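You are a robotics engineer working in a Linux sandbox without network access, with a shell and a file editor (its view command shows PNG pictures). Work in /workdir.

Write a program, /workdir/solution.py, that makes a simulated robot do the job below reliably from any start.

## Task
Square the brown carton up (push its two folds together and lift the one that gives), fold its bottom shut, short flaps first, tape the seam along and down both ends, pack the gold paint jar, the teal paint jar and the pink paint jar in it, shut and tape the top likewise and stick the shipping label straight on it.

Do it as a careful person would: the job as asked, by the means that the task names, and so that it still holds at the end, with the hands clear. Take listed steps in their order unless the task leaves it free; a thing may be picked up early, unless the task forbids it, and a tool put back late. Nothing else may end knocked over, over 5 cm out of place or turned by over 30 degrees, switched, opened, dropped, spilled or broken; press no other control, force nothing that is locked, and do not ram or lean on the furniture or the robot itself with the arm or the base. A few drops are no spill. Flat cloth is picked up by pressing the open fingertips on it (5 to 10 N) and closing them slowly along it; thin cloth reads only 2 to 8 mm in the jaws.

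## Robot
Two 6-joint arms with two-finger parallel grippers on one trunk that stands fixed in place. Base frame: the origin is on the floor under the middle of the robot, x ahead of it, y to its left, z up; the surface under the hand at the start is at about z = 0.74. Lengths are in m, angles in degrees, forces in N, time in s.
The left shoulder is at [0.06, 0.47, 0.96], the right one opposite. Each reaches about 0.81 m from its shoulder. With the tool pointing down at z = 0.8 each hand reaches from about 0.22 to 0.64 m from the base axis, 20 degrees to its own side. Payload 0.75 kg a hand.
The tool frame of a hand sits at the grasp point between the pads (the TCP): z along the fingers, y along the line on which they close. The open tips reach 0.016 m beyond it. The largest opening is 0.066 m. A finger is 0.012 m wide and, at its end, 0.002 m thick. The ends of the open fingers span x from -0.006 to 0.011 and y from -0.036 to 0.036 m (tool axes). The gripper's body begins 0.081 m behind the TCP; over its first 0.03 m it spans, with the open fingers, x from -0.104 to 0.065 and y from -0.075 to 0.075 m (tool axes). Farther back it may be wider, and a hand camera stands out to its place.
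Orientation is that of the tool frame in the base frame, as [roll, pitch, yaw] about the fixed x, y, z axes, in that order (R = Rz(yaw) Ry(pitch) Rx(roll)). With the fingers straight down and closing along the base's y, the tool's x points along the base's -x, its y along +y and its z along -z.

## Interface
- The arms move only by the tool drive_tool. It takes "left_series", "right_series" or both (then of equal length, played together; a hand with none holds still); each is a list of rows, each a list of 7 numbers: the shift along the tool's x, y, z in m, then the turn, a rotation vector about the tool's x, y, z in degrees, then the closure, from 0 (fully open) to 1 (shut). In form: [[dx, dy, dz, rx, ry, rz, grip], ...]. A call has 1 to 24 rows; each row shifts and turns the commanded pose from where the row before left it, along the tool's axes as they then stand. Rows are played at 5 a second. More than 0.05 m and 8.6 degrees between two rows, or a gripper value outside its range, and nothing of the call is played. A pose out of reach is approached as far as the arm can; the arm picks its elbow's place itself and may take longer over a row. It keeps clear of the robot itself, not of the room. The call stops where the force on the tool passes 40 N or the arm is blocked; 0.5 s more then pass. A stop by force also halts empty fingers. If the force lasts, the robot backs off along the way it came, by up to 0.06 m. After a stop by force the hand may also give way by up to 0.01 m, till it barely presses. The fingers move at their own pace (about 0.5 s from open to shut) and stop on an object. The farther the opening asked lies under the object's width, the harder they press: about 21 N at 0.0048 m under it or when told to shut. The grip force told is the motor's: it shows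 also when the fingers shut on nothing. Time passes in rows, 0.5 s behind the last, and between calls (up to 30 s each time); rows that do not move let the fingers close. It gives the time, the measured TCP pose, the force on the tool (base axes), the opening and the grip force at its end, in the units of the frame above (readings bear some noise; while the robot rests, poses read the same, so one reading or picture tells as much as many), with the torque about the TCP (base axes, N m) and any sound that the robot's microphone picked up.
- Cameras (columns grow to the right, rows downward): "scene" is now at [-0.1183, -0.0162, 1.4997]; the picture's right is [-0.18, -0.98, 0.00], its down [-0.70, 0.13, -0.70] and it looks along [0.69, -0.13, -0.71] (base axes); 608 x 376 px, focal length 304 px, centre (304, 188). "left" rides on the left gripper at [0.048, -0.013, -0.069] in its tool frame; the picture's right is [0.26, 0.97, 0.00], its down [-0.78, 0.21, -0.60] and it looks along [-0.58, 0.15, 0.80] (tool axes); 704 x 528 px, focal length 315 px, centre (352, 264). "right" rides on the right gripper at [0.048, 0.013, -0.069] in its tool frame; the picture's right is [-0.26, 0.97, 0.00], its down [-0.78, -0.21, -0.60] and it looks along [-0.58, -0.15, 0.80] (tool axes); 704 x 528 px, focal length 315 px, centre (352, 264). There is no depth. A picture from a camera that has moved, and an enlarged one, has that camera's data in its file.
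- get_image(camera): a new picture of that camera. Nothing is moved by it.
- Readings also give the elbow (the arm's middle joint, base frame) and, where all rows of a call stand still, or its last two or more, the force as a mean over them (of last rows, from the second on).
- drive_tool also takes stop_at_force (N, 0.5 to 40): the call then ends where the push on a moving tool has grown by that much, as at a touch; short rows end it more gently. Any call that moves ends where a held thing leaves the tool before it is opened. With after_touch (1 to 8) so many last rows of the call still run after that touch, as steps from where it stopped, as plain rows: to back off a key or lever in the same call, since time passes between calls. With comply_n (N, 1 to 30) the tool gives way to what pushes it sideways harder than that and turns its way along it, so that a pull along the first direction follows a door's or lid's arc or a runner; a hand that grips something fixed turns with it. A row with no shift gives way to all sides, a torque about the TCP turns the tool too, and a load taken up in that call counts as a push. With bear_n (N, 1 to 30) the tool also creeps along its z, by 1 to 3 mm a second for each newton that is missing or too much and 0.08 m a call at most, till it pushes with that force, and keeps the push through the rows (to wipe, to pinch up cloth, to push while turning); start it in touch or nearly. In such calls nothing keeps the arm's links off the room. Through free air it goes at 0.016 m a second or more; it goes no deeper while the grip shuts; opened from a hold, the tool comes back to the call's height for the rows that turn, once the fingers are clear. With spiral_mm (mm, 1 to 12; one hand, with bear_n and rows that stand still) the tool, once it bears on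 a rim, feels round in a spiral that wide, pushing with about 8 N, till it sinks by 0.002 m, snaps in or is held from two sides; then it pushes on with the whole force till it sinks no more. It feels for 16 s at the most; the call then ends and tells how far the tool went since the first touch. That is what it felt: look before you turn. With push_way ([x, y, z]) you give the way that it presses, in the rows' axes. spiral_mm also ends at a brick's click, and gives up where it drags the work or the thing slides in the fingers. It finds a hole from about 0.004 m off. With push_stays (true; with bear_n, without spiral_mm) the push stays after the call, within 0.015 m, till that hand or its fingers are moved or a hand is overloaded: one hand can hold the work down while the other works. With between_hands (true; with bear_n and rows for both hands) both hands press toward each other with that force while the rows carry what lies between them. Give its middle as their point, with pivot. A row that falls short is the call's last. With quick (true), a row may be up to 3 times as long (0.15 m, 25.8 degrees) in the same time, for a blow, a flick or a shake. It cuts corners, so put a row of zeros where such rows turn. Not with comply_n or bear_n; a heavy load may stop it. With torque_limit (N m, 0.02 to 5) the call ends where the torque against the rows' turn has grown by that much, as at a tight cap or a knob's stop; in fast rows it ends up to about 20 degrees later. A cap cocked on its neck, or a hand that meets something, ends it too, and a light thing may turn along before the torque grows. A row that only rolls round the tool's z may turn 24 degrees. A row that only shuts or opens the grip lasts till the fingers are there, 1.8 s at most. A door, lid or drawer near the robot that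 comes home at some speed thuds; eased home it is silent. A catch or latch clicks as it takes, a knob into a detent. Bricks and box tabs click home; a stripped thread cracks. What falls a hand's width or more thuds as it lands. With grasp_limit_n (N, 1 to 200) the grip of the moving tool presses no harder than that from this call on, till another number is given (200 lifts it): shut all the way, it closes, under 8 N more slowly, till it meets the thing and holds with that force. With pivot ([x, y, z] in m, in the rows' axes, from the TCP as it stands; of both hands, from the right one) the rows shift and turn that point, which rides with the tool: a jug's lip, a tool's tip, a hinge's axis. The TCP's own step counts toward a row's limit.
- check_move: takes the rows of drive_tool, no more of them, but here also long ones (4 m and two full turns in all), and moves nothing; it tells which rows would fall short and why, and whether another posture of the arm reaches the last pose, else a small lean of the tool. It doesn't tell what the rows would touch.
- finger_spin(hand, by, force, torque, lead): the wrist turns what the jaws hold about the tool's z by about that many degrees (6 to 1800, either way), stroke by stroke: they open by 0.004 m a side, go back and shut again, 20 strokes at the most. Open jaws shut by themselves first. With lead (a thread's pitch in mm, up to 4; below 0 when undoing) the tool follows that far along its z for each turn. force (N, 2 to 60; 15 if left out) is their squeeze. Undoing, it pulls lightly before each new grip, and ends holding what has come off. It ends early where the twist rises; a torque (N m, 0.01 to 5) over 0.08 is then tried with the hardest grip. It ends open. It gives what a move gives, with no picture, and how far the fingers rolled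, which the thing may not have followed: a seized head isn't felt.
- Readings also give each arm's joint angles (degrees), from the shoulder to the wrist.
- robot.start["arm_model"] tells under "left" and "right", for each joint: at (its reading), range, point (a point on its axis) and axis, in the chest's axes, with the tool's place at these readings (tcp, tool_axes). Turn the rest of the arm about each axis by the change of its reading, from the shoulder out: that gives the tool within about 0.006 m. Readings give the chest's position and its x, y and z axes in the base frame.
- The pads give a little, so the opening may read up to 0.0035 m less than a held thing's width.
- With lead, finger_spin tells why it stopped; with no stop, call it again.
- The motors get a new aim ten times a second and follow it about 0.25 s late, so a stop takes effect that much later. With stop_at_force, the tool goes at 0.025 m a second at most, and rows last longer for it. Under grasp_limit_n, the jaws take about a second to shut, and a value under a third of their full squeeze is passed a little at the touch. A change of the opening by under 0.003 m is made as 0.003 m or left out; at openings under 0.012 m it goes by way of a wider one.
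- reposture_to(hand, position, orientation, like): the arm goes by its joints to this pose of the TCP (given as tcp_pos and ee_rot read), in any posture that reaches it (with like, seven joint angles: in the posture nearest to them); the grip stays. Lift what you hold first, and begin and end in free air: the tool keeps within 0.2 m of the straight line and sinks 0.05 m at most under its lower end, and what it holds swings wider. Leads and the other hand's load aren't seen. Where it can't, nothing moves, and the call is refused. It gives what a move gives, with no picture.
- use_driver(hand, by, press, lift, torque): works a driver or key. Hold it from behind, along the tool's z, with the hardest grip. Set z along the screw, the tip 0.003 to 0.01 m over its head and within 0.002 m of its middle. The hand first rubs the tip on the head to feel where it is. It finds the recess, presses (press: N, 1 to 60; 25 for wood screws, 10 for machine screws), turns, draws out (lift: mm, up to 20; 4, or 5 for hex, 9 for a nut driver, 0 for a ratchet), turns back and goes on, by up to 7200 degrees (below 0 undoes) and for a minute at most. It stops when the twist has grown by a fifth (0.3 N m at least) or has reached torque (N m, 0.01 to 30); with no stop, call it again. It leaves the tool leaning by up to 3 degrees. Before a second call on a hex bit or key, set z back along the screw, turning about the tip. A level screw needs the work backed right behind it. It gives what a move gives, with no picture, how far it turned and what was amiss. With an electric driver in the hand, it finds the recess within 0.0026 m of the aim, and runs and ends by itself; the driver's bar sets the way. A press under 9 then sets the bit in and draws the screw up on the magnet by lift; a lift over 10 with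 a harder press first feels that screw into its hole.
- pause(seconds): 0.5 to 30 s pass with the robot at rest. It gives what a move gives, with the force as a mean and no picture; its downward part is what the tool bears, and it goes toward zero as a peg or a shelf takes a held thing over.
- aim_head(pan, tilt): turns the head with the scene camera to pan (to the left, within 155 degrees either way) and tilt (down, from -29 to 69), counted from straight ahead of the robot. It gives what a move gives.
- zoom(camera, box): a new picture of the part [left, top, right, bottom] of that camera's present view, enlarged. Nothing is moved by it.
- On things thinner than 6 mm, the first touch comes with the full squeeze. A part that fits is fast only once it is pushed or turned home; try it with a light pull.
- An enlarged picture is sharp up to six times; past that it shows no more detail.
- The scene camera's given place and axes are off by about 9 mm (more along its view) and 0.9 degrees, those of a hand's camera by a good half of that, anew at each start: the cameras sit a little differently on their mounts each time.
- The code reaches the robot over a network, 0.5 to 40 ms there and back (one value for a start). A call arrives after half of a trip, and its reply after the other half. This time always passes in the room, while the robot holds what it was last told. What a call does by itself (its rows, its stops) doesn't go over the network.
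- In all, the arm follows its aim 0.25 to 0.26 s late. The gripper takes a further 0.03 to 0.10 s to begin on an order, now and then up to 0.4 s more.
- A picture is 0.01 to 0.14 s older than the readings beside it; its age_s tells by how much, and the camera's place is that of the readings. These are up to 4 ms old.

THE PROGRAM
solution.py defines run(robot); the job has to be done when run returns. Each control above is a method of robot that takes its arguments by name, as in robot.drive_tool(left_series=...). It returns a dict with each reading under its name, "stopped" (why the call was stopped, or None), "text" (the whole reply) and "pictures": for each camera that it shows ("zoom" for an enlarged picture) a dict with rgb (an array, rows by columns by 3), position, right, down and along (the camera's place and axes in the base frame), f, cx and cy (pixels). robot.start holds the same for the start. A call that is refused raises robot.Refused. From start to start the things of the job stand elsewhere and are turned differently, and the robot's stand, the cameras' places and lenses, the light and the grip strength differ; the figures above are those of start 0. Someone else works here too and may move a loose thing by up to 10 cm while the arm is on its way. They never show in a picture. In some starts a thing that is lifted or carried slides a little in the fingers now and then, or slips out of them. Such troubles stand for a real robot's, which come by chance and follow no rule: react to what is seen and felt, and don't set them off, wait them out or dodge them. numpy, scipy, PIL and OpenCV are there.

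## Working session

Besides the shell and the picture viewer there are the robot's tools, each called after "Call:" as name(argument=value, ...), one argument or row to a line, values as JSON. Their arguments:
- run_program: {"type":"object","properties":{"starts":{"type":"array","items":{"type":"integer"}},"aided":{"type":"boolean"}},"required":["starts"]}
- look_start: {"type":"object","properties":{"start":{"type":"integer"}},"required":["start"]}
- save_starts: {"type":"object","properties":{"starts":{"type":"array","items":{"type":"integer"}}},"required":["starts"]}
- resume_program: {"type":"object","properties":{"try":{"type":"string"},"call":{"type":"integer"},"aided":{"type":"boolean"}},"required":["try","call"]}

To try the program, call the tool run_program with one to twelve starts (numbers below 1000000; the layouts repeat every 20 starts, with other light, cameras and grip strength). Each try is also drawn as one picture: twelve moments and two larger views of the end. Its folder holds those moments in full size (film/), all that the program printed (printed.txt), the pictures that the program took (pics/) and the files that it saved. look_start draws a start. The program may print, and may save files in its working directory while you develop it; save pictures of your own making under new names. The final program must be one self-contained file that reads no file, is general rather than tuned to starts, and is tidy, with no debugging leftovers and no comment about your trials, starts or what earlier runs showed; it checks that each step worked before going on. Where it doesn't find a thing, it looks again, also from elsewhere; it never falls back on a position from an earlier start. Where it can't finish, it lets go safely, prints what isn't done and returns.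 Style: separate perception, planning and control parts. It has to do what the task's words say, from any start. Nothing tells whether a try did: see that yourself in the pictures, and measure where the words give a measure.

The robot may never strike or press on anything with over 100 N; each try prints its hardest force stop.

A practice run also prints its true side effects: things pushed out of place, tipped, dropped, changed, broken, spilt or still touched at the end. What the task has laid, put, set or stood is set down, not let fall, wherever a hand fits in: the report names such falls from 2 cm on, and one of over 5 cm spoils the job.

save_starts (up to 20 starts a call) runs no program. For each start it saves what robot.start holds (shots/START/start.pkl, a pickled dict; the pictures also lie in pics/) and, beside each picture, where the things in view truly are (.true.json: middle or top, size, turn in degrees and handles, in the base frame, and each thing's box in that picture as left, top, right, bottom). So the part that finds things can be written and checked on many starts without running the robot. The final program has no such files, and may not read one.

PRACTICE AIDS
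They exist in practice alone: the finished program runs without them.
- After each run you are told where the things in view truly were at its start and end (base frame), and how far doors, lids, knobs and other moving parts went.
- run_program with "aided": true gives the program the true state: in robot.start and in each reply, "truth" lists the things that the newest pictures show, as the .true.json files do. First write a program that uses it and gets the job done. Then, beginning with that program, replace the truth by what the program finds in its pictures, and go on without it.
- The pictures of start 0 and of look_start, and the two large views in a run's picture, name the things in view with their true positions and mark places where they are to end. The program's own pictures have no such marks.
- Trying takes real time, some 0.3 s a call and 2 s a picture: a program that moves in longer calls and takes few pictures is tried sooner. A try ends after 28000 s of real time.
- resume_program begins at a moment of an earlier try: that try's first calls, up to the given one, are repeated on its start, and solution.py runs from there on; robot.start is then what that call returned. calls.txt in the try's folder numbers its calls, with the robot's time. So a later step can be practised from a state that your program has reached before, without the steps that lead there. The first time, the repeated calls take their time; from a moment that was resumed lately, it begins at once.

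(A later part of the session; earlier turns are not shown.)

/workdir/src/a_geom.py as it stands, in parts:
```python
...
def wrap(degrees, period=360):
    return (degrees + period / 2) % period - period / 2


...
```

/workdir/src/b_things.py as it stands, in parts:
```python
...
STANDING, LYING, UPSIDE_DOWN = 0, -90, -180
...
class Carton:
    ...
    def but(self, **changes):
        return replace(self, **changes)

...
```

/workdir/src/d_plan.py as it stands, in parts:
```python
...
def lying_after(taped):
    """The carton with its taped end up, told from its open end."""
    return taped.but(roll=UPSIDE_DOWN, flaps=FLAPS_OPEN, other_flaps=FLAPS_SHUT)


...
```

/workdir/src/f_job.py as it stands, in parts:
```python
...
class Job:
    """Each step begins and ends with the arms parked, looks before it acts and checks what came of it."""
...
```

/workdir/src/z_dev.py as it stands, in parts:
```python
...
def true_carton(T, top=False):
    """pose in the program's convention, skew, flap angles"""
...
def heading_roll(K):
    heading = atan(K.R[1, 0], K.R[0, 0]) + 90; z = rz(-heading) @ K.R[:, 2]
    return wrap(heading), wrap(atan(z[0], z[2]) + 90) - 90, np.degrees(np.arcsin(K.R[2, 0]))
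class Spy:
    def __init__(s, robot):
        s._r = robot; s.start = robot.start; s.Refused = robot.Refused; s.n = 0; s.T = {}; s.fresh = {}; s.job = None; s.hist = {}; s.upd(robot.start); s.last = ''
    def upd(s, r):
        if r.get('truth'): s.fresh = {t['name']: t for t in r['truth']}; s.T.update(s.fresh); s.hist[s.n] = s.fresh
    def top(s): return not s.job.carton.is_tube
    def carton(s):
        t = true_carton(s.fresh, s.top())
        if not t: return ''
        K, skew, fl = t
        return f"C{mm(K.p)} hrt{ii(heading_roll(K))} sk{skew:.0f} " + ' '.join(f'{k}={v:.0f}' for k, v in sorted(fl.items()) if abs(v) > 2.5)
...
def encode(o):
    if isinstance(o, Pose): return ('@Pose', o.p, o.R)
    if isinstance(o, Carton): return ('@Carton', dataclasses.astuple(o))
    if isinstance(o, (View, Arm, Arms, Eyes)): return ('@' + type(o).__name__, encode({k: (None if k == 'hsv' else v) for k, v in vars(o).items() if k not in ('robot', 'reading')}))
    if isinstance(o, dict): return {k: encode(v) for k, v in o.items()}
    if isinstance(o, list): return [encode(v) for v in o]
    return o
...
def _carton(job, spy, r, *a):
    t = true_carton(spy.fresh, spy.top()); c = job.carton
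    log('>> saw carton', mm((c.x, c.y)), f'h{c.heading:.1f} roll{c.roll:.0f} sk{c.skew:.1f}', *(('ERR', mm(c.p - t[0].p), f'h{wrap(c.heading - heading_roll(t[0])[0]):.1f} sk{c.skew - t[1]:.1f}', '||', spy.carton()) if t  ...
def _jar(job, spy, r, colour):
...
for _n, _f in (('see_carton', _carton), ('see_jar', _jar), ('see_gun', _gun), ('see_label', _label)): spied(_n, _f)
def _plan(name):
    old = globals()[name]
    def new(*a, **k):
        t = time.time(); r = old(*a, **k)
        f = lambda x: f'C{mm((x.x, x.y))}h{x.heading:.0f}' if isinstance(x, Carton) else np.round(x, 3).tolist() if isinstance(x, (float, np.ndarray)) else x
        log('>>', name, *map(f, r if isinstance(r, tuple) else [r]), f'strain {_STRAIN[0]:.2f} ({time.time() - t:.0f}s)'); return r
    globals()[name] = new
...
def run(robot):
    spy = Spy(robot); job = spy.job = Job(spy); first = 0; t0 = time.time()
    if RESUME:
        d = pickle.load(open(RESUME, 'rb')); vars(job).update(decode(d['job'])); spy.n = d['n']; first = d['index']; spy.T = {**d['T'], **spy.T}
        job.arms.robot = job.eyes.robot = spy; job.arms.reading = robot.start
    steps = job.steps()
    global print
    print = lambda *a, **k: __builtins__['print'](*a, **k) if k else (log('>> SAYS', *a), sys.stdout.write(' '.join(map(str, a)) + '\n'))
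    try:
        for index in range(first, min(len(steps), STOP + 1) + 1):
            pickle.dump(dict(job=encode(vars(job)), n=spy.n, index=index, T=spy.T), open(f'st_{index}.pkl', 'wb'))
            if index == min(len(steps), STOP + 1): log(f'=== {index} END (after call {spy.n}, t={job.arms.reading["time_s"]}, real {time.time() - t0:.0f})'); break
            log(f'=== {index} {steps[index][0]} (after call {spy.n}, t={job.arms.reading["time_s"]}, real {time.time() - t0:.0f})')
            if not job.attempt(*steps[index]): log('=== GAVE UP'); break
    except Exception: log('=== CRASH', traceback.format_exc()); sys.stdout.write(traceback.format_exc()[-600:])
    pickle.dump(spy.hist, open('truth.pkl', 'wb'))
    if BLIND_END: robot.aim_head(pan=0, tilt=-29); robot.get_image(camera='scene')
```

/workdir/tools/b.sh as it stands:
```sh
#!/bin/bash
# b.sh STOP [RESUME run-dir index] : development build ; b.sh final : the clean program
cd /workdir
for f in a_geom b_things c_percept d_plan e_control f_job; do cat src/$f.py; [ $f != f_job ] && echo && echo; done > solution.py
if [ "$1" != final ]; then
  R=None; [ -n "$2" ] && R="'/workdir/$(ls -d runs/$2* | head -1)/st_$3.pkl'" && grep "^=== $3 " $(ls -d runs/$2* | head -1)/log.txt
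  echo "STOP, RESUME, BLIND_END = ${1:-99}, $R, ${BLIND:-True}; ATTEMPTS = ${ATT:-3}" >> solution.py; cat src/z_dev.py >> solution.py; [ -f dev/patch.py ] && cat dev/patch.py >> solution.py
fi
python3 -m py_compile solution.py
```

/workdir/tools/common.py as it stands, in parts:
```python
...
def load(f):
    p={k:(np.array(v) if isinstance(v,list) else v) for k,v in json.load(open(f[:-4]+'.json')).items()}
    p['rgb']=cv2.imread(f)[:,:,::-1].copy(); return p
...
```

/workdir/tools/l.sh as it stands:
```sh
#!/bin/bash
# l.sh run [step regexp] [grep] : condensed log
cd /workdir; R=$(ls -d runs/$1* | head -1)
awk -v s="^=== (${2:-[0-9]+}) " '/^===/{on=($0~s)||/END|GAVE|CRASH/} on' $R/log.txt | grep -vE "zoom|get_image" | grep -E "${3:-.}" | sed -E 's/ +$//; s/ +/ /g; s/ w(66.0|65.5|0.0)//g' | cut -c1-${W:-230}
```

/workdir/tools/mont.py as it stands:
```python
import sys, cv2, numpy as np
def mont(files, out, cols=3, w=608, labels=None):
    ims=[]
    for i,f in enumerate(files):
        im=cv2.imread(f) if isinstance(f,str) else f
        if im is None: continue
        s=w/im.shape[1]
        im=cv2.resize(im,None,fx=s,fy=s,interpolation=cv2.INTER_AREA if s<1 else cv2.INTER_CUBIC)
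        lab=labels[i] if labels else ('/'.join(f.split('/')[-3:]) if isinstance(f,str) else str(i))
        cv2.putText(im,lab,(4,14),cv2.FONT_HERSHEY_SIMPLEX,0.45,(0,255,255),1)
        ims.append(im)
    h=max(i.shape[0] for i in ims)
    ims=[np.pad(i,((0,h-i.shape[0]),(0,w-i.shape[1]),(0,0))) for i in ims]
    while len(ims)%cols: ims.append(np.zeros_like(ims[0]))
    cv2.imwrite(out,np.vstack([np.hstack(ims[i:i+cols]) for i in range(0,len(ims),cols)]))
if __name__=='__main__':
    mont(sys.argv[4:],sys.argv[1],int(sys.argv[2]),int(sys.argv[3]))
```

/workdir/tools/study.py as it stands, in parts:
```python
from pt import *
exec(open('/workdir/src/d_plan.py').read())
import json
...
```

Call:
resume_program(
  try="runs/093_start10",
  call=235,
  aided=true,
)

```text
start 10: the program ran to its end; ended at 550 s after 43 calls; force stops 0; side effects: none; picture: runs/094_start10/film.png
truly, at the start (base frame, m): brown carton middle [0.402, 0.021, 0.742], turned -88.0 degrees; gold paint jar middle [0.402, 0.213, 0.772], turned -104.0 degrees; brown carton inside top [0.36, 0.02, 0.818], turned -88.0 degrees; teal paint jar middle [0.441, 0.288, 0.772], turned -21.0 degrees; pink paint jar middle [0.544, 0.166, 0.772], turned 41.0 degrees; shipping label middle [0.601, 0.278, 0.815], turned -87.0 degrees; brown carton back bottom flap middle [0.32, -0.131, 0.751], turned to 0.0 degrees (shut 90.0, open 0.0); brown carton back wall middle [0.406, -0.129, 0.751], turned to 178.0 degrees (shut 90.0, open 0.0); brown carton front bottom flap middle [0.316, 0.019, 0.742], turned to 0.0 degrees (shut 90.0, open 0.0); brown carton left bottom flap middle [0.319, 0.054, 0.748], turned to 0.0 degrees (shut 90.0, open 0.0); brown carton left wall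 middle [0.401, 0.056, 0.748], turned to 2.0 degrees (shut 90.0, open 0.0); brown carton back top flap middle [0.492, -0.127, 0.751], turned to 0.0 degrees (shut 90.0, open 0.0); brown carton front top flap middle [0.488, 0.023, 0.742], turned to 0.0 degrees (shut 90.0, open 0.0); brown carton left top flap middle [0.484, 0.058, 0.748], turned to 0.0 degrees (shut 90.0, open 0.0); purple t-shirt middle [0.449, 0.453, 0.761], its own corners (two of the hem, then the upper outer ends) [[0.406, 0.445, 0.745], [0.392, 0.472, 0.742], [0.435, 0.408, 0.741], [0.392, 0.527, 0.741]], the middle of its top edge [0.488, 0.442, 0.746], 27% lying open; label feeder middle [0.627, 0.279, 0.777], turned -87.0 degrees
truly, at the end (base frame, m): brown carton middle [0.442, 0.1, 0.79], turned -87.0 degrees; gold paint jar middle [0.351, 0.62, 0.772], turned -41.0 degrees; teal paint jar middle [0.351, 0.721, 0.772], turned 44.0 degrees; pink paint jar middle [0.453, 0.638, 0.772], turned 98.0 degrees; shipping label middle [0.601, 0.278, 0.815], turned -87.0 degrees
truly, parts that move: brown carton back bottom flap turns from 90 (shut) to 0 (open) degrees: 0 at the start, -1.4 to 90.5 on the way, 90.3 at the end; brown carton back wall turns from 90 (shut) to 0 (open) degrees: 178 at the start, 92.4 to 178 on the way, 92.6 at the end; brown carton front bottom flap turns from 90 (shut) to 0 (open) degrees: 0 at the start, -1.4 to 90.5 on the way, 90.3 at the end; brown carton left bottom flap turns from 90 (shut) to 0 (open) degrees: 0 at the start, 0 to 104.5 on the way, 92.3 at the end; brown carton left wall turns from 90 (shut) to 0 (open) degrees: 2 at the start, 2 to 87.6 on the way, 87.4 at the end; brown carton back top flap turns from 90 (shut) to 0 (open) degrees: 0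 at the start, -3.7 to 3.2 on the way, 1.3 at the end; brown carton front top flap turns from 90 (shut) to 0 (open) degrees: 0 at the start, -0.8 to 7.6 on the way, -0.8 at the end; brown carton left top flap turns from 90 (shut) to 0 (open) degrees: 0 at the start, -4 to 0 on the way, -1.1 at the end
```

```bash
cd /workdir && tools/l.sh 094
```

```text
=== 10 tip the carton on its side (after call 235, t=460.2, real 0)
>> saw carton [388 -94] h54.2 roll-180 sk4.5
>> plan_hug C[404 -40]h8 {'left': np.float64(49.5), 'right': np.float64(42.0)} strain 0.00 (6s)
#238 tip_over:1613 |l p[251 742 1226] e[1 -1 -1] F[4 2 3] |r p[383 -630 1504] e[0 -1 -1] F[1 0 -2]
#239 tip_over:1613 |l p[377 695 1249] e[-1 1 2] F[-9 0 -6] |r p[428 -483 1254] e[-2 0 -2] F[-8 3 -8]
#240 tip_over:1613 |l p[247 -3 980] e[0 1 0] F[-1 -1 3] |r p[526 -196 981] e[1 1 0] F[4 0 3] || C[385 -91 864] hrt[51 -180 0] sk-3 bbf=90 fbf=90 lbf=95 rbf=96
#241 tip_over:1613 |l p[247 -1 949] e[-1 0 0] F[0 -1 4] |r p[522 -196 947] e[0 1 0] F[4 -1 2]
#242 tip_over:1614 |l p[264 -16 868] e[-1 -2 -1] F[-1 12 3] |r p[506 -185 868] e[1 -1 0] F[15 3 -4]
#245 tip_over:1618 |l p[268 -17 869] e[-1 -1 0] F[-1 11 4] |r p[501 -182 868] e[0 0 0] F[15 3 -5]
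#246 tip_over:1618 |l p[270 -19 869] e[-2 -1 0] F[-2 11 3] |r p[499 -179 868] e[1 0 0] F[15 4 -4]
#247 tip_over:1618 |l p[273 -22 868] e[-2 -1 0] F[-3 12 3] |r p[496 -178 868] e[2 -1 0] F[15 3 -4] || C[385 -91 864] hrt[52 -180 0] sk-3 bbf=90 fbf=90 lbf=95 rbf=96
#248 tip_over:1618 |l p[275 -24 868] e[-3 -1 -1] F[-3 14 3] |r p[495 -177 868] e[3 -3 0] F[17 2 -5] || C[380 -98 864] hrt[56 -180 0] sk-3 bbf=90 fbf=90 lbf=95 rbf=96
#249 tip_over:1618 |l p[275 -27 868] e[-7 -2 -1] F[-7 16 4] w65.8 |r p[496 -178 868] e[7 -5 0] F[19 1 -6] || C[381 -100 864] hrt[56 -180 0] sk-3 bbf=90 fbf=90 lbf=95 rbf=96
#250 tip_over:1620 |l p[275 -30 868] e[-10 -2 -1] F[-10 19 5] |r p[496 -179 868] e[11 -9 1] F[24 -2 -5] || C[381 -102 864] hrt[57 -180 0] sk-3 bbf=90 fbf=90 lbf=95 rbf=96
#251 tip_over:1621 |l p[358 40 894] e[14 -8 -10] F[-16 22 1] |r p[466 -196 899] e[13 -25 -4] r[-2 -1 -5] F[-4 -26 -1] || C[404 -80 888] hrt[25 -127 1] sk-3 bbf=90 fbf=90 lbf=95 rbf=96
#252 tip_over:1621 |l p[411 85 822] e[19 3 -10] F[-14 21 4] w65.8 |r p[422 -169 827] e[-3 -8 -4] F[-9 -20 7] || C[392 -44 820] hrt[8 -90 -1] sk-3 bbf=90 fbf=90 lbf=95 rbf=96
#253 tip_over:1622 |l p[399 125 828] e[14 -11 -4] F[9 -6 -7] |r p[419 -202 831] e[-14 13 0] F[11 5 -7] || C[382 -43 818] hrt[10 -90 0] sk-3 bbf=90 fbf=90 lbf=95 rbf=94
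#254 tip_over:1623 |l p[399 135 920] e[15 -11 -4] F[1 -2 -6] |r p[421 -213 922] e[-13 12 0] F[-2 0 -7] || C[382 -44 818] hrt[10 -90 0] sk-3 bbf=90 fbf=90 lbf=95 rbf=94
#255 tip_over:1624 |l p[389 534 1287] e[16 -13 -4] F[6 6 9] |r p[325 -508 1273] e[-15 14 1] F[6 -4 8] ||
>> saw carton [380 -40] h9.1 roll-90 sk4.5
=== 11 stand the carton on its bottom (after call 259, t=510.6, real 59)
>> saw carton [379 -40] h8.0 roll-90 sk4.5
>> plan_standing C[381 98]h13 57.0 strain 0.12 (1s)
#262 stand_up:1567 |l p[216 744 1232] e[-2 -2 2] F[-5 -3 -6]
#263 stand_up:1567 |l p[265 67 1057] e[1 0 4] F[-2 11 -4] || C[382 -44 818] hrt[10 -90 0] sk-3 bbf=90 fbf=90 lbf=95 rbf=94
#264 stand_up:1567 |l p[229 46 882] e[0 -1 1] F[0 -1 3]
#265 stand_up:1568 |l p[243 51 860] e[0 0 0] F[-1 -1 3]
#268 stand_up:1571 |l p[262 56 830] e[0 1 -1] F[0 1 4] w3.5 || C[382 -59 821] hrt[9 -92 0] sk-3 bbf=90 fbf=90 lbf=93 ltf=-4 rbf=94
#269 stand_up:1572 |l p[355 199 929] e[0 0 0] F[-11 6 -1] w2.5 || C[363 83 805] hrt[3 -11 -1] sk-3 bbf=90 fbf=90 lbf=92 ltf=-3 rbf=93
#270 stand_up:1572 |l p[368 214 917] e[0 -1 1] F[-13 5 -2] w2.5 || C[361 94 793] hrt[3 -3 0] sk-3 bbf=90 fbf=90 lbf=92 ltf=-4 rbf=93
#271 stand_up:1573 |l p[369 214 916] e[1 0 5] F[-4 1 7] w2.5
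#272 stand_up:1574 |l p[369 214 966] e[1 0 -1] F[4 -2 -5] || C[365 92 790] hrt[3 0 0] sk-3 bbf=90 fbf=90 lbf=92 rbf=93
#273 stand_up:1575 |l p[269 513 1234] e[1 -1 0] F[5 4 6] ||
>> saw carton [360 90] h9.2 roll0 sk4.5
=== 12 END (after call 276, t=546.5, real 108)
```

```bash
cd /workdir && python3 - <<'E'
p='src/d_plan.py'; s=open(p).read()
s=s.replace("return taped.but(roll=UPSIDE_DOWN, flaps","return taped.but(roll=UPSIDE_DOWN, skew=-taped.skew, flaps")
open(p,'w').write(s)
p='src/z_dev.py'; s=open(p).read()
s=s.replace("s.T.update(s.fresh); s.hist[s.n] = s.fresh","s.T.update(s.fresh); s.hist[s.n] = s.fresh\n        if true_carton(s.fresh): s.cT = s.fresh")
s=s.replace("s.hist = {}; s.upd","s.hist = {}; s.cT = {}; s.upd")
s=s.replace("""    t = true_carton(spy.fresh, spy.top()); c = job.carton
""","""    t = true_carton(spy.cT, spy.top()); c = job.carton
""").replace("f'h{wrap(c.heading - heading_roll(t[0])[0]):.1f} sk{c.skew - t[1]:.1f}', '||', spy.carton()) if t else ()))","f'h{wrap(c.heading - heading_roll(t[0])[0]):.1f} sk{c.skew - t[1]:.1f}') if t else ()))")
s=s.replace("def _plan(name):","""_SEEN = []; _SPY = []; _find_carton = find_carton
def find_carton(view, guess, *a):
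    r = _find_carton(view, guess, *a)
    if _SPY: _SEEN.append(dict(view=encode(view), guess=encode(guess), found=encode(r), T=_SPY[0].cT, n=_SPY[0].n))
    return r
def _plan(name):""")
s=s.replace("first = 0; t0 = time.time()","first = 0; t0 = time.time(); _SPY[:] = [spy]")
s=s.replace("spy.T = {**d['T'], **spy.T}","spy.T = {**d['T'], **spy.T}; spy.cT = spy.cT or d['T']")
s=s.replace("    pickle.dump(spy.hist, open('truth.pkl', 'wb'))","    pickle.dump(spy.hist, open('truth.pkl', 'wb')); pickle.dump(_SEEN, open('seen.pkl', 'wb'))")
open(p,'w').write(s)
E
cat > dev/patch.py <<'E'
_see=Job.see_carton
def _s(self):
    if self.carton.skew>0 and not self.carton.is_tube: self.carton=self.carton.but(skew=-self.carton.skew)
    return _see(self)
Job.see_carton=_s
E
ATT=1 BLIND=False tools/b.sh 18 094 12
```

```text
=== 12 END (after call 276, t=546.5, real 108)
```

Call:
resume_program(
  try="runs/094_start10",
  call=276,
  aided=true,
)

```text
start 10: the program ran to its end; ended at 967 s after 181 calls; force stops 0; side effects: none; picture: runs/095_start10/film.png
truly, at the start (base frame, m): brown carton middle [0.402, 0.021, 0.742], turned -88.0 degrees; gold paint jar middle [0.402, 0.213, 0.772], turned -104.0 degrees; brown carton inside top [0.36, 0.02, 0.818], turned -88.0 degrees; teal paint jar middle [0.441, 0.288, 0.772], turned -21.0 degrees; pink paint jar middle [0.544, 0.166, 0.772], turned 41.0 degrees; shipping label middle [0.601, 0.278, 0.815], turned -87.0 degrees; brown carton back bottom flap middle [0.32, -0.131, 0.751], turned to 0.0 degrees (shut 90.0, open 0.0); brown carton back wall middle [0.406, -0.129, 0.751], turned to 178.0 degrees (shut 90.0, open 0.0); brown carton front bottom flap middle [0.316, 0.019, 0.742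], turned to 0.0 degrees (shut 90.0, open 0.0); brown carton left bottom flap middle [0.319, 0.054, 0.748], turned to 0.0 degrees (shut 90.0, open 0.0); brown carton left wall middle [0.401, 0.056, 0.748], turned to 2.0 degrees (shut 90.0, open 0.0); brown carton back top flap middle [0.492, -0.127, 0.751], turned to 0.0 degrees (shut 90.0, open 0.0); brown carton front top flap middle [0.488, 0.023, 0.742], turned to 0.0 degrees (shut 90.0, open 0.0); brown carton left top flap middle [0.484, 0.058, 0.748], turned to 0.0 degrees (shut 90.0, open 0.0); purple t-shirt middle [0.449, 0.453, 0.761], its own corners (two of the hem, then the upper outer ends) [[0.406, 0.445, 0.745], [0.392, 0.472, 0.742], [0.435, 0.408, 0.741], [0.392, 0.527, 0.741]], the middle of its top edge [0.488, 0.442, 0.746], 27% lying open; label feeder middle [0.627, 0.279, 0.777], turned -87.0 degrees
truly, at the end (base frame, m): pink paint jar middle [0.399, -0.108, 0.775], turned 106.0 degrees; shipping label middle [0.601, 0.278, 0.815], turned -87.0 degrees
truly, parts that move: brown carton back bottom flap turns from 90 (shut) to 0 (open) degrees: 0 at the start, 0 to 90.5 on the way, 90 at the end; brown carton back wall turns from 90 (shut) to 0 (open) degrees: 178 at the start, 92.5 to 178 on the way, 92.5 at the end; brown carton front bottom flap turns from 90 (shut) to 0 (open) degrees: 0 at the start, 0 to 90.4 on the way, 90 at the end; brown carton left bottom flap turns from 90 (shut) to 0 (open) degrees: 0 at the start, 0 to 94.8 on the way, 91.2 at the end; brown carton left wall turns from 90 (shut) to 0 (open) degrees: 2 at the start, 2 to 87.5 on the way, 87.5 at the end; brown carton back top flap turns from 90 (shut) to 0 (open) degrees: 0 at the start, -2.5 to 90.4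 on the way, 90.2 at the end; brown carton front top flap turns from 90 (shut) to 0 (open) degrees: 0 at the start, -0.8 to 90.4 on the way, 90.4 at the end; brown carton left top flap turns from 90 (shut) to 0 (open) degrees: 0 at the start, -9.3 to 172 on the way, 92.7 at the end
```

```bash
cd /workdir && tools/l.sh 095 | grep -vE "(pack_jar|take_jar|set_square|fold_shorts|shut_and_tape):[0-9]+ .*p\[[0-9]+ -?[0-9]+ 1[12][0-9][0-9]\]" | cut -c1-210
```

```text
=== 12 pack the gold jar (after call 276, t=547.7, real 0)
>> saw carton [363 92] h1.8 roll0 sk-4.5 ERR [-4 12 -1] h-2.5 sk-1.9
>> saw gold [349 615] ERR [-2 -5] tilt 0
>> plan_jar_azimuth 60 strain 0.00 (0s)
#281 take_jar:1428 |l p[349 615 904] e[0 0 3] F[0 0 5]
#282 take_jar:1429 |l p[350 615 842] e[1 -1 1] F[1 1 6]
#284 take_jar:1433 |l p[351 614 802] e[1 -1 1] F[-1 -1 8] w45.0 || C[365 92 790] hrt[4 0 0] sk-3 lbf=92
#285 pack_jar:1466 |l p[395 121 992] e[-1 -1 -2] F[-8 10 -4] w45.0 || C[365 92 790] hrt[3 0 0] sk-3 bbf=90 fbf=90 lbf=92 gold[-19 38 174]t3
#286 pack_jar:1466 |l p[399 92 993] e[0 0 -1] F[-8 12 -6] w45.0 gold[11 40 175]t3
#289 pack_jar:1470 |l p[398 92 838] e[-1 0 -2] F[1 -2 4] w45.0 || C[365 93 790] hrt[3 0 0] sk-3 bbf=90 fbf=90 lbf=92 rbf=93 gold[14 37 18]t3
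#290 pack_jar:1471 |l p[416 94 815] e[0 -1 0] F[-9 10 0] w45.0 || C[369 93 790] hrt[3 0 0] sk-3 bbf=90 fbf=90 lbf=92 rbf=93 gold[12 50 -4]t3
#291 pack_jar:1472 |l p[418 96 802] e[1 1 0] F[0 -2 3] w58.0 || C[370 92 790] hrt[3 0 0] sk-3 bbf=90 fbf=90 lbf=92 rbf=90 gold[9 51 -14]t0
#292 pack_jar:1473 |l p[398 91 964] e[-1 -2 0] F[1 -1 -6] w58.0 || C[370 92 790] hrt[3 0 0] sk-3 bbf=90 fbf=90 rbf=90 gold[9 51 -14]t0
=== 13 pack the teal jar (after call 294, t=583.2, real 59)
>> saw carton [368 92] h1.8 roll0 sk-4.5 ERR [-2 0 1] h-1.3 sk-1.9
>> saw teal [350 715] ERR [-1 -6] tilt 0
>> plan_jar_azimuth -105 strain 0.00 (0s)
#300 take_jar:1428 |l p[352 717 902] e[2 1 1] F[1 1 5]
#301 take_jar:1429 |l p[350 715 841] e[0 0 0] F[1 2 4]
#303 take_jar:1433 |l p[352 716 800] e[2 0 -1] F[5 7 10] w45.0
#304 pack_jar:1466 |l p[335 209 994] e[0 0 0] F[-8 6 -6] w45.0 || C[370 91 790] hrt[3 0 0] sk-3 bbf=90 fbf=90 lbf=92 gold[9 51 -14]t0 teal[-116 -24 173]t1
#305 pack_jar:1466 |l p[333 90 994] e[1 0 -1] F[-10 11 -5] w45.0 gold[9 51 -14]t0 teal[6 -34 173]t1
#308 pack_jar:1470 |l p[332 91 839] e[-1 0 -1] F[1 0 2] w45.0 || C[370 92 790] hrt[3 0 0] sk-3 bbf=90 fbf=90 lbf=92 rbf=90 gold[9 51 -14]t0 teal[5 -37 17]t1
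#309 pack_jar:1471 |l p[316 93 813] e[1 1 -3] F[10 -10 -5] w45.0 || C[369 92 790] hrt[3 0 0] sk-3 bbf=90 fbf=90 lbf=92 rbf=90 gold[10 52 -14]t0 teal[2 -51 -8]t1
#310 pack_jar:1472 |l p[315 93 804] e[0 1 1] F[-1 4 6] w58.0 || C[368 92 790] hrt[3 0 0] sk-3 bbf=90 fbf=90 lbf=92 rbf=90 gold[9 51 -14]t0 teal[3 -51 -14]t0
#311 pack_jar:1473 |l p[335 91 965] e[3 0 0] F[1 -1 -6] w58.0 || C[368 92 790] hrt[3 0 0] sk-3 bbf=90 fbf=90 rbf=90 gold[9 51 -14]t0 teal[3 -51 -14]t0
=== 14 pack the pink jar (after call 313, t=622.3, real 115)
>> saw carton [366 92] h1.0 roll0 sk-4.5 ERR [-2 0 2] h-1.7 sk-1.9
>> saw pink [451 634] ERR [-2 -4] tilt 0
>> plan_jar_azimuth -135 strain 0.00 (0s)
#318 take_jar:1428 |l p[453 634 901] e[2 0 0] F[2 1 4]
#319 take_jar:1429 |l p[452 634 840] e[1 0 -1] F[2 0 4]
#321 take_jar:1433 |l p[451 633 800] e[0 -1 -1] F[5 3 10] w45.0
#322 pack_jar:1466 |l p[379 153 992] e[-1 1 -2] F[-10 8 -4] w45.0 || C[368 92 790] hrt[3 0 0] sk-3 bbf=90 fbf=90 lbf=92 gold[10 51 -14]t0 teal[3 -51 -14]t0 pink[-55 19 172]t2
#323 pack_jar:1466 |l p[366 67 993] e[-1 -1 -1] F[-10 14 -7] w45.0 gold[10 51 -14]t0 teal[3 -51 -14]t0 pink[33 0 173]t2
#326 pack_jar:1470 |l p[365 67 838] e[-2 0 -2] F[1 -1 3] w45.0 || C[368 92 790] hrt[3 0 0] sk-3 bbf=90 fbf=90 lbf=92 rbf=90 gold[9 51 -14]t0 teal[3 -51 -14]t0 pink[32 -1 17]t2
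#327 pack_jar:1471 |l p[365 86 812] e[-1 1 -3] F[10 -12 -5] w45.0 gold[9 51 -14]t0 teal[3 -51 -14]t0 pink[13 0 -8]t1
#328 pack_jar:1472 |l p[367 84 809] e[0 -2 6] F[6 -5 18] w58.0 gold[10 51 -14]t0 teal[3 -51 -15]t0 pink[13 0 -14]t0
#329 pack_jar:1473 |l p[366 68 965] e[0 1 0] F[0 0 -6] w58.0 || C[368 92 790] hrt[3 0 0] sk-3 bbf=90 fbf=90 rbf=90 gold[10 51 -14]t0 teal[3 -51 -14]t0 pink[13 0 -14]t0
=== 15 set the carton for taping (after call 331, t=656.1, real 163)
>> saw carton [366 92] h1.4 roll0 sk-4.5 ERR [-2 0 2] h-1.3 sk-1.9
>> plan_taping C[389 -95]h52 strain 0.00 (1s)
>> plan_overbending C[385 -50]h-5 strain 0.00 (0s)
#336 set_square:1592 |l p[360 219 952] e[-1 0 2] F[0 0 3] |r p[356 -36 947] e[-3 1 -1] F[1 3 4] || C[368 92 790] hrt[3 0 0] sk-3 bbf=90 lbf=92 rbf=90
#337 set_square:1593 |l p[362 217 936] e[0 0 1] F[1 0 5] |r p[360 -35 931] e[-2 -1 -2] F[-2 -2 3]
#338 set_square:1594 |r p[362 -33 934] e[0 2 1] F[-7 -11 -1]
#341 set_square:1596 |l p[363 213 889] e[0 4 -1] F[-4 7 3] w3.5 |r p[382 -29 892] e[6 -3 0] F[-2 -10 6] w3.7 || C[370 93 790] hrt[3 0 0] sk-3 fbf=90 lbf=92 ltf=-3 rbf=90 rtf=-3
#342 set_square:1597 |l p[343 51 888] e[-7 2 -6] r[2 1 -2] F[3 -8 -4] w8.5 |r p[436 -182 894] e[10 -9 -1] F[-5 -9 -1] w12.7 || C[388 -71 790] hrt[22 0 0] sk-3 fbf=90 lbf=92 ltf=-9 rbf=90 rtf=-8
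#343 set_square:1597 |l p[299 -19 889] e[3 3 -1] F[-6 17 -2] w3.7 |r p[489 -167 895] e[3 -4 4] F[13 4 0] w3.0 || C[393 -99 791] hrt[54 0 0] sk-3 fbf=90 lbf=92 ltf=-8 rbf=90 rtf=-4
#344 set_square:1598 |l p[287 -17 949] e[-1 -1 0] F[2 -2 -4] w65.8 |r p[483 -183 950] e[1 0 3] F[-1 1 -6] || C[392 -100 790] hrt[54 0 0] sk-3 bbf=90 lbf=92 rbf=90
>> saw carton [390 -100] h54.2 roll0 sk0.0 ERR [-2 0 2] h0.6 sk2.6
=== 16 fold the top's short flaps (after call 350, t=695.8, real 214)
>> saw carton [390 -100] h53.9 roll0 sk0.0 ERR [-2 0 2] h0.2 sk2.6
#354 fold_shorts:1640 |l p[416 55 1086] e[2 0 1] F[-9 10 -6] w44.7 |r p[502 -251 1083] e[-1 -2 0] F[-13 -4 -5] w45.0 || C[392 -100 790] hrt[54 0 0] sk-3 fbf=90 rbf=90
#355 fold_shorts:1640 |l p[289 -46 970] e[-1 1 3] F[0 -1 4] w44.7 |r p[488 -154 967] e[-2 -1 0] F[2 3 4] w45.0 || C[392 -100 790] hrt[54 0 0] sk-3 fbf=90 lbf=92 rbf=90
#356 fold_shorts:1641 |l p[289 -47 947] e[-1 0 0] F[0 -1 4] w44.7 |r p[490 -153 946] e[0 -1 -1] F[4 2 4] w45.0
#359 fold_shorts:1644 |l p[342 -86 856] e[3 -2 10] F[4 -6 -2] w44.5 |r p[442 -116 850] e[2 0 4] F[0 0 -3] w44.7 || C[390 -101 790] hrt[55 0 0] sk-3 bbf=90 fbf=90 lbf=91 ltf=96 rbf=90 rtf=106
#360 fold_shorts:1644 |l p[329 -78 927] e[0 -1 1] F[1 0 -6] w44.7 |r p[452 -125 927] e[1 -1 1] F[-2 0 -6] w45.0 || C[390 -101 790] hrt[55 0 0] sk-3 bbf=90 fbf=90 lbf=91 ltf=51 rbf=90 rtf=57
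#361 fold_shorts:1646 |l p[297 -54 906] e[-1 -1 0] F[12 -20 0] w65.8 |r p[482 -147 904] e[0 -1 -2] F[-1 -1 3] || C[391 -101 790] hrt[55 0 0] sk-3 bbf=90 fbf=90 lbf=91 ltf=51 rbf=90 rtf=57
#362 fold_shorts:1647 |l p[289 -50 826] e[-4 0 -1] F[3 -6 0] w7.3 |r p[491 -154 829] e[4 -4 3] F[-9 -8 3] w6.0 || C[389 -102 790] hrt[54 0 0] sk-3 bbf=90 fbf=90 lbf=91 ltf=172 rbf=90 rtf=172
#363 fold_shorts:1650 |l p[304 -57 942] e[2 0 1] F[-6 12 -4] w65.8 |r p[476 -143 943] e[-1 0 1] F[-1 -1 -7] || C[389 -102 790] hrt[54 0 0] sk-3 bbf=90 fbf=90 lbf=91 ltf=93 rbf=90 rtf=94
=== 17 shut and tape the top (after call 367, t=742.6, real 265)
>> saw carton [385 -101] h54.6 roll0 sk0.0 ERR [-5 1 1] h0.8 sk2.6
#370 fold_longs:1662 |l p[553 401 1168] e[-2 1 2] F[-10 1 -5] |r p[457 -388 1170] e[1 -3 2] F[2 -1 5]
#371 fold_longs:1662 |l p[411 24 940] e[0 -1 -1] F[0 -1 5] |r p[295 -189 940] e[1 1 1] F[2 0 4] || C[389 -102 790] hrt[54 0 0] sk-3 bbf=90 fbf=90 lbf=91 ltf=93 rbf=90 rtf=94
#372 fold_longs:1663 |l p[407 18 899] e[0 0 -1] F[0 0 5] |r p[302 -179 900] e[0 1 1] F[2 0 3]
#375 fold_longs:1667 |l p[367 -49 858] e[9 2 6] F[5 0 8] |r p[348 -117 856] e[3 3 7] F[-1 -3 10] || C[390 -103 790] hrt[55 0 0] sk-3 bbf=90 btf=90 fbf=90 ftf=88 lbf=91 ltf=93 rbf=90 rtf=94
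#376 fold_longs:1667 |l p[366 -49 855] e[8 2 5] F[4 0 10] |r p[348 -116 855] e[4 3 12] F[-5 -8 19] || C[390 -103 790] hrt[55 0 0] sk-3 bbf=90 btf=90 fbf=90 ftf=90 lbf=91 ltf=93 rbf=90 rtf=94
#377 fold_longs:1670 |l p[356 -68 857] e[11 2 15] F[3 8 17] w50.0 || C[390 -103 790] hrt[55 0 0] sk-3 bbf=90 btf=90 fbf=90 ftf=87 lbf=91 ltf=93 rbf=90 rtf=94
#378 fold_longs:1672 |r p[314 -162 1013] e[0 0 1] F[0 1 -6] || C[388 -105 790] hrt[55 0 0] sk-3 bbf=90 btf=90 fbf=90 ftf=87 lbf=91 ltf=93 rbf=90 rtf=94
#379 fold_longs:1673 |r p[404 -677 1329] e[0 4 -1] F[1 1 -7]
>> saw gun [625 -378] 22 ERR at grip [-1 1 0] -0.8
#383 take_gun:1678 |r p[458 -482 1092] e[5 -2 3] F[1 -1 3] || C[388 -105 790] hrt[55 0 0] sk-3 bbf=90 btf=90 fbf=90 ftf=87 lbf=91 ltf=93 rtf=94
#384 take_gun:1678 |r p[434 -423 870] e[3 0 2] F[2 0 5]
#385 take_gun:1679 |r p[432 -422 818] e[1 1 -1] F[2 2 3]
#386 take_gun:1681 |r p[435 -424 764] e[3 0 1] F[-6 -1 6] w22.2
#387 take_gun:1682 |r p[430 -422 871] e[-2 1 -5] F[-1 2 -12] w21.7
#388 take_gun:1683 |r p[432 -423 1076] e[1 0 -3] F[12 3 -1] w21.7
#389 take_gun:1683 |r p[433 -423 1076] e[2 0 -4] F[13 3 2] w21.7
#390 lay_tape:1708 |r p[586 -236 1056] e[1 -2 -10] F[-15 -5 -9] w21.7 roller[234 65 20] lean-0 side8
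#391 lay_tape:1709 |r p[586 -234 1065] e[0 0 -1] F[11 3 -4] w21.7 roller[170 -1 30] lean-8 side-0
#392 lay_tape:1710 |r p[608 -250 984] e[0 0 -1] F[-20 -2 -7] w21.7 roller[151 -2 -32] lean-23 side-0
#393 lay_tape:1711 |r p[590 -237 985] e[2 -1 -1] F[22 2 -4] w21.7 roller[128 -4 -31] lean-23 side-1
#394 lay_tape:1711 |r p[585 -236 986] e[4 -5 1] F[21 2 -3] w21.7 roller[129 -5 -33] lean-21 side-0
#395 lay_tape:1711 |r p[581 -234 986] e[6 -7 1] F[21 0 -3] w22.0 roller[127 -6 -35] lean-20 side-1
#396 lay_tape:1711 |r p[576 -232 985] e[5 -8 0] F[20 1 -3] w22.5 roller[128 -5 -38] lean-18 side0
#397 lay_tape:1711 |r p[572 -228 986] e[6 -8 1] r[-1 -2 0] F[21 0 -3] w22.7 roller[129 -6 -42] lean-16 side-0
#397 !! heard: rip
#398 lay_tape:1713 |r p[570 -226 1016] e[4 -6 -3] F[1 -1 -12] w23.0 || C[388 -106 790] hrt[55 0 0] sk-3 bbf=90 btf=90 fbf=90 ftf=87 lbf=91 ltf=93 rtf=94 roller[128 -5 -13] lean-16 side-0
#399 lay_tape:1714 |r p[481 -160 1081] e[-1 0 -1] F[13 8 0] w21.7 roller[105 0 37] lean10 side0
#400 lay_tape:1715 |r p[432 -126 1057] e[1 -1 13] F[10 6 6] w21.7 || C[388 -106 790] hrt[55 0 0] sk-3 bbf=90 btf=90 fbf=90 ftf=90 lbf=91 ltf=93 rtf=94 roller[45 3 13] lean10 side1
#400 !! heard: rip, rip, rip
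#401 lay_tape:1716 |l p[438 -25 874] e[1 1 -1] F[-15 12 1] roller[43 2 14] lean9 side0
#402 lay_tape:1718 |r p[370 -83 1056] e[0 -3 13] F[5 4 2] w21.7 roller[-37 1 13] lean8 side0
#402 !! heard: rip, rip
#403 lay_tape:1719 |l p[422 -52 863] e[2 -2 22] F[-1 7 17] roller[-39 1 13] lean8 side0
#404 lay_tape:1720 |r p[319 -44 1056] e[2 -1 13] F[-2 -7 0] w21.7 || C[388 -107 790] hrt[55 0 0] sk-2 bbf=90 btf=90 fbf=90 ftf=90 lbf=91 ltf=93 rtf=94 roller[-104 4 13] lean9 side0
#404 !! heard: rip, rip
#405 lay_tape:1721 |r p[192 42 1038] e[-3 -1 -1] F[2 -14 -7] w21.7 || C[389 -107 790] hrt[55 0 0] sk-2 bbf=90 btf=90 fbf=90 ftf=90 lbf=91 ltf=93 rtf=94 roller[-155 -5 23] lean39 side-1
#406 lay_tape:1721 |r p[141 80 941] e[-2 0 -4] F[-2 3 -1] w21.7 || C[389 -108 790] hrt[55 0 0] sk-2 bbf=90 btf=90 fbf=90 ftf=90 lbf=91 ltf=93 rtf=94 roller[-149 -3 -10] lean66 side-1
#407 lay_tape:1724 |r p[155 70 938] e[-2 -1 -4] r[1 2 -1] F[-4 16 -9] w21.7 roller[-130 -3 -7] lean68 side-1
#408 lay_tape:1724 |r p[158 70 938] e[-7 0 -5] r[1 2 0] F[-4 3 -2] w22.0 roller[-125 -2 -6] lean68 side-1
#409 lay_tape:1724 |r p[162 71 938] e[-10 1 -3] r[2 2 0] F[-4 1 0] w23.0 || C[389 -108 790] hrt[54 0 0] sk-2 bbf=90 btf=90 fbf=90 ftf=90 lbf=91 ltf=93 rtf=94 roller[-127 -5 -10] lean67 side-3
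#409 !! heard: rip
#410 lay_tape:1725 |r p[163 71 919] e[-8 2 -3] r[2 2 0] F[-4 4 0] w23.0 roller[-127 -5 -32] lean66 side-3
#410 !! heard: rip
#411 lay_tape:1726 |r p[219 24 1089] e[-3 0 -2] F[0 15 1] w23.0 roller[-191 0 48] lean18 side0
#411 !! heard: snap
#412 lay_tape:1726 |r p[240 9 1105] e[-3 0 -2] F[2 15 1] w22.7 roller[-194 5 62] lean10 side1
#413 lay_tape:1727 |r p[495 -170 1155] e[-1 0 -1] F[-14 -5 -14] w22.5 roller[44 1 122] lean-12 side-0
#414 lay_tape:1728 |l p[426 -42 880] e[1 0 -1] F[2 -2 -6] || C[388 -105 790] hrt[55 0 0] sk-2 bbf=90 btf=90 fbf=90 ftf=90 lbf=91 ltf=93 rtf=94 roller[47 0 122] lean-12 side-0
#418 return_gun:1693 |r p[436 -425 1080] e[1 2 0] F[13 1 0] w22.0
#419 return_gun:1694 |r p[434 -429 887] e[0 -1 1] F[2 1 0] w22.0
#420 return_gun:1694 |r p[435 -430 835] e[1 -3 2] F[1 -1 0] w22.0
#421 return_gun:1695 |r p[436 -430 768] e[2 -3 3] F[-7 -1 5] w21.7
#422 return_gun:1696 |r p[437 -428 883] e[3 0 5] F[-2 1 -6]
#423 shut_and_tape:1738 |r p[379 -724 1322] e[-1 3 1] F[1 -1 -8] ||
>> saw carton [384 -106] h55.0 roll0 sk0.0 ERR [-5 -1 2] h0.2 sk2.5
=== 18 stick the label on (after call 426, t=890.0, real 549)
>> saw carton [384 -106] h55.4 roll0 sk0.0 ERR [-5 -1 2] h0.6 sk2.5
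>> saw label [600 276] 3 ERR [-1 -2 0] -0.2
>> plan_label [15.0, 0.0] 0.0 strain 0.00 (0s)
#431 stick_label:1753 |l p[260 806 1476] e[3 1 -2] F[3 4 4] w35.0
#432 stick_label:1753 |l p[494 268 1048] e[1 -1 1] F[1 0 4] w35.0 || C[388 -105 790] hrt[55 0 0] sk-2 ftf=90 ltf=93
#433 stick_label:1753 |l p[486 267 886] e[-1 -2 1] F[2 -1 4] w35.0 || C[388 -105 790] hrt[55 0 0] sk-2 bbf=90 fbf=90 ftf=90 lbf=91 ltf=93
#434 stick_label:1754 |l p[509 268 831] e[3 -1 2] F[-5 2 6] w35.0
#435 stick_label:1755 |l p[506 271 828] e[0 2 -1] F[2 -2 4] w35.0
#436 stick_label:1756 |l p[544 272 818] e[-1 1 -1] F[-7 4 5]
#437 stick_label:1757 |l p[452 268 858] e[-1 1 -4] F[6 -4 -8]
#438 stick_label:1757 |l p[434 267 865] e[-1 1 -4] F[5 -5 -8]
#439 stick_label:1761 |l p[433 268 924] e[-2 1 -5] F[2 0 -8]
#440 stick_label:1762 |l p[366 -57 932] e[-1 2 -3] F[-4 9 3]
#441 stick_label:1763 |l p[366 -60 934] e[0 -1 -1] F[-2 5 -1]
#442 stick_label:1764 |l p[356 -52 849] e[1 -1 -3] F[-3 9 5]
#443 stick_label:1765 |r p[355 -664 1244] e[1 0 -2] F[-1 0 -3]
#444 stick_label:1765 |r p[432 -106 1046] e[1 -1 2] F[-13 -9 -5]
#445 stick_label:1765 |r p[430 -106 907] e[-2 -1 0] F[3 1 4]
#446 stick_label:1766 |r p[431 -105 872] e[0 1 0] F[3 2 4]
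#447 stick_label:1767 |r p[432 -104 860] e[1 2 9] F[-2 -4 16] || C[390 -105 790] hrt[55 0 0] sk-2 bbf=90 fbf=90 ftf=90 lbf=91 ltf=93
#448 stick_label:1768 |l p[324 -29 856] e[2 0 -3] F[3 -10 -8] w12.0
#449 stick_label:1769 |l p[290 -8 894] e[1 -2 -3] F[4 -9 -7] w12.0
#450 stick_label:1770 |l p[504 617 1320] e[-1 -2 -2] F[2 -1 -4] w12.0 || C[391 -105 790] hrt[55 0 0] sk-2 bbf=90 fbf=90 ftf=90 lbf=91 ltf=93
#451 stick_label:1770 |l p[230 820 1440] e[1 -2 0] F[2 0 -4] w12.0 || C[391 -104 790] hrt[55 0 0] sk-2 bbf=90 fbf=90 ftf=90 lbf=91 ltf=93
#453 stick_label:1772 |r p[404 -84 860] e[2 1 9] F[3 -2 18]
#454 stick_label:1772 |r p[372 -61 859] e[2 2 9] F[0 -3 14] || C[391 -103 790] hrt[55 0 0] sk-2 bbf=90 fbf=90 ftf=90 lbf=91 ltf=93
#455 stick_label:1773 |r p[370 -63 891] e[0 0 0] F[-1 -2 -6]
#456 stick_label:1774 |r p[353 -661 1243] e[0 3 -1] F[5 -4 8] ||
=== 19 END (after call 457, t=967.2, real 639)
```

```bash
cd /workdir && ls runs/095_start10/film | tr '\n' ' '; python3 - <<'E'
import pickle
h=pickle.load(open('runs/095_start10/truth.pkl','rb'))
for n in sorted(h):
    if n>=430:
        for k,t in h[n].items():
            if 'label' in k and 'feeder' not in k: print(n,k,t['centre'],t.get('yaw'),t.get('tilt'))
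E
python3 tools/mont.py v/a.png 2 760 $(ls runs/095_start10/film/* | tail -4)
```

```text
00_460s.png 01_486s.png 02_539s.png 03_568s.png 04_598s.png 05_664s.png 06_704s.png 07_780s.png 08_824s.png 09_867s.png 10_966s.png 11_967s.png 430 shipping label [0.601, 0.278, 0.815] -87.0 0
431 shipping label [0.601, 0.278, 0.815] -87.0 0
432 shipping label [0.601, 0.278, 0.815] -87.0 0
433 shipping label [0.601, 0.278, 0.815] -87.0 0
434 shipping label [0.601, 0.278, 0.815] -87.0 0
435 shipping label [0.601, 0.278, 0.815] -87.0 0
436 shipping label [0.601, 0.278, 0.815] -87.0 0
437 shipping label [0.601, 0.278, 0.815] -87.0 0
438 shipping label [0.601, 0.278, 0.815] -87.0 0
439 shipping label [0.601, 0.278, 0.815] -87.0 0
440 shipping label [0.601, 0.278, 0.815] -87.0 0
441 shipping label [0.601, 0.278, 0.815] -87.0 0
442 shipping label [0.601, 0.278, 0.815] -87.0 0
443 shipping label [0.601, 0.278, 0.815] -87.0 0
444 shipping label [0.601, 0.278, 0.815] -87.0 0
445 shipping label [0.601, 0.278, 0.815] -87.0 0
446 shipping label [0.601, 0.278, 0.815] -87.0 0
447 shipping label [0.601, 0.278, 0.815] -87.0 0
448 shipping label [0.601, 0.278, 0.815] -87.0 0
449 shipping label [0.601, 0.278, 0.815] -87.0 0
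450 shipping label [0.601, 0.278, 0.815] -87.0 0
451 shipping label [0.601, 0.278, 0.815] -87.0 0
452 shipping label [0.601, 0.278, 0.815] -87.0 0
453 shipping label [0.601, 0.278, 0.815] -87.0 0
454 shipping label [0.601, 0.278, 0.815] -87.0 0
455 shipping label [0.601, 0.278, 0.815] -87.0 0
456 shipping label [0.601, 0.278, 0.815] -87.0 0
457 shipping label [0.601, 0.278, 0.815] -87.0 0
```

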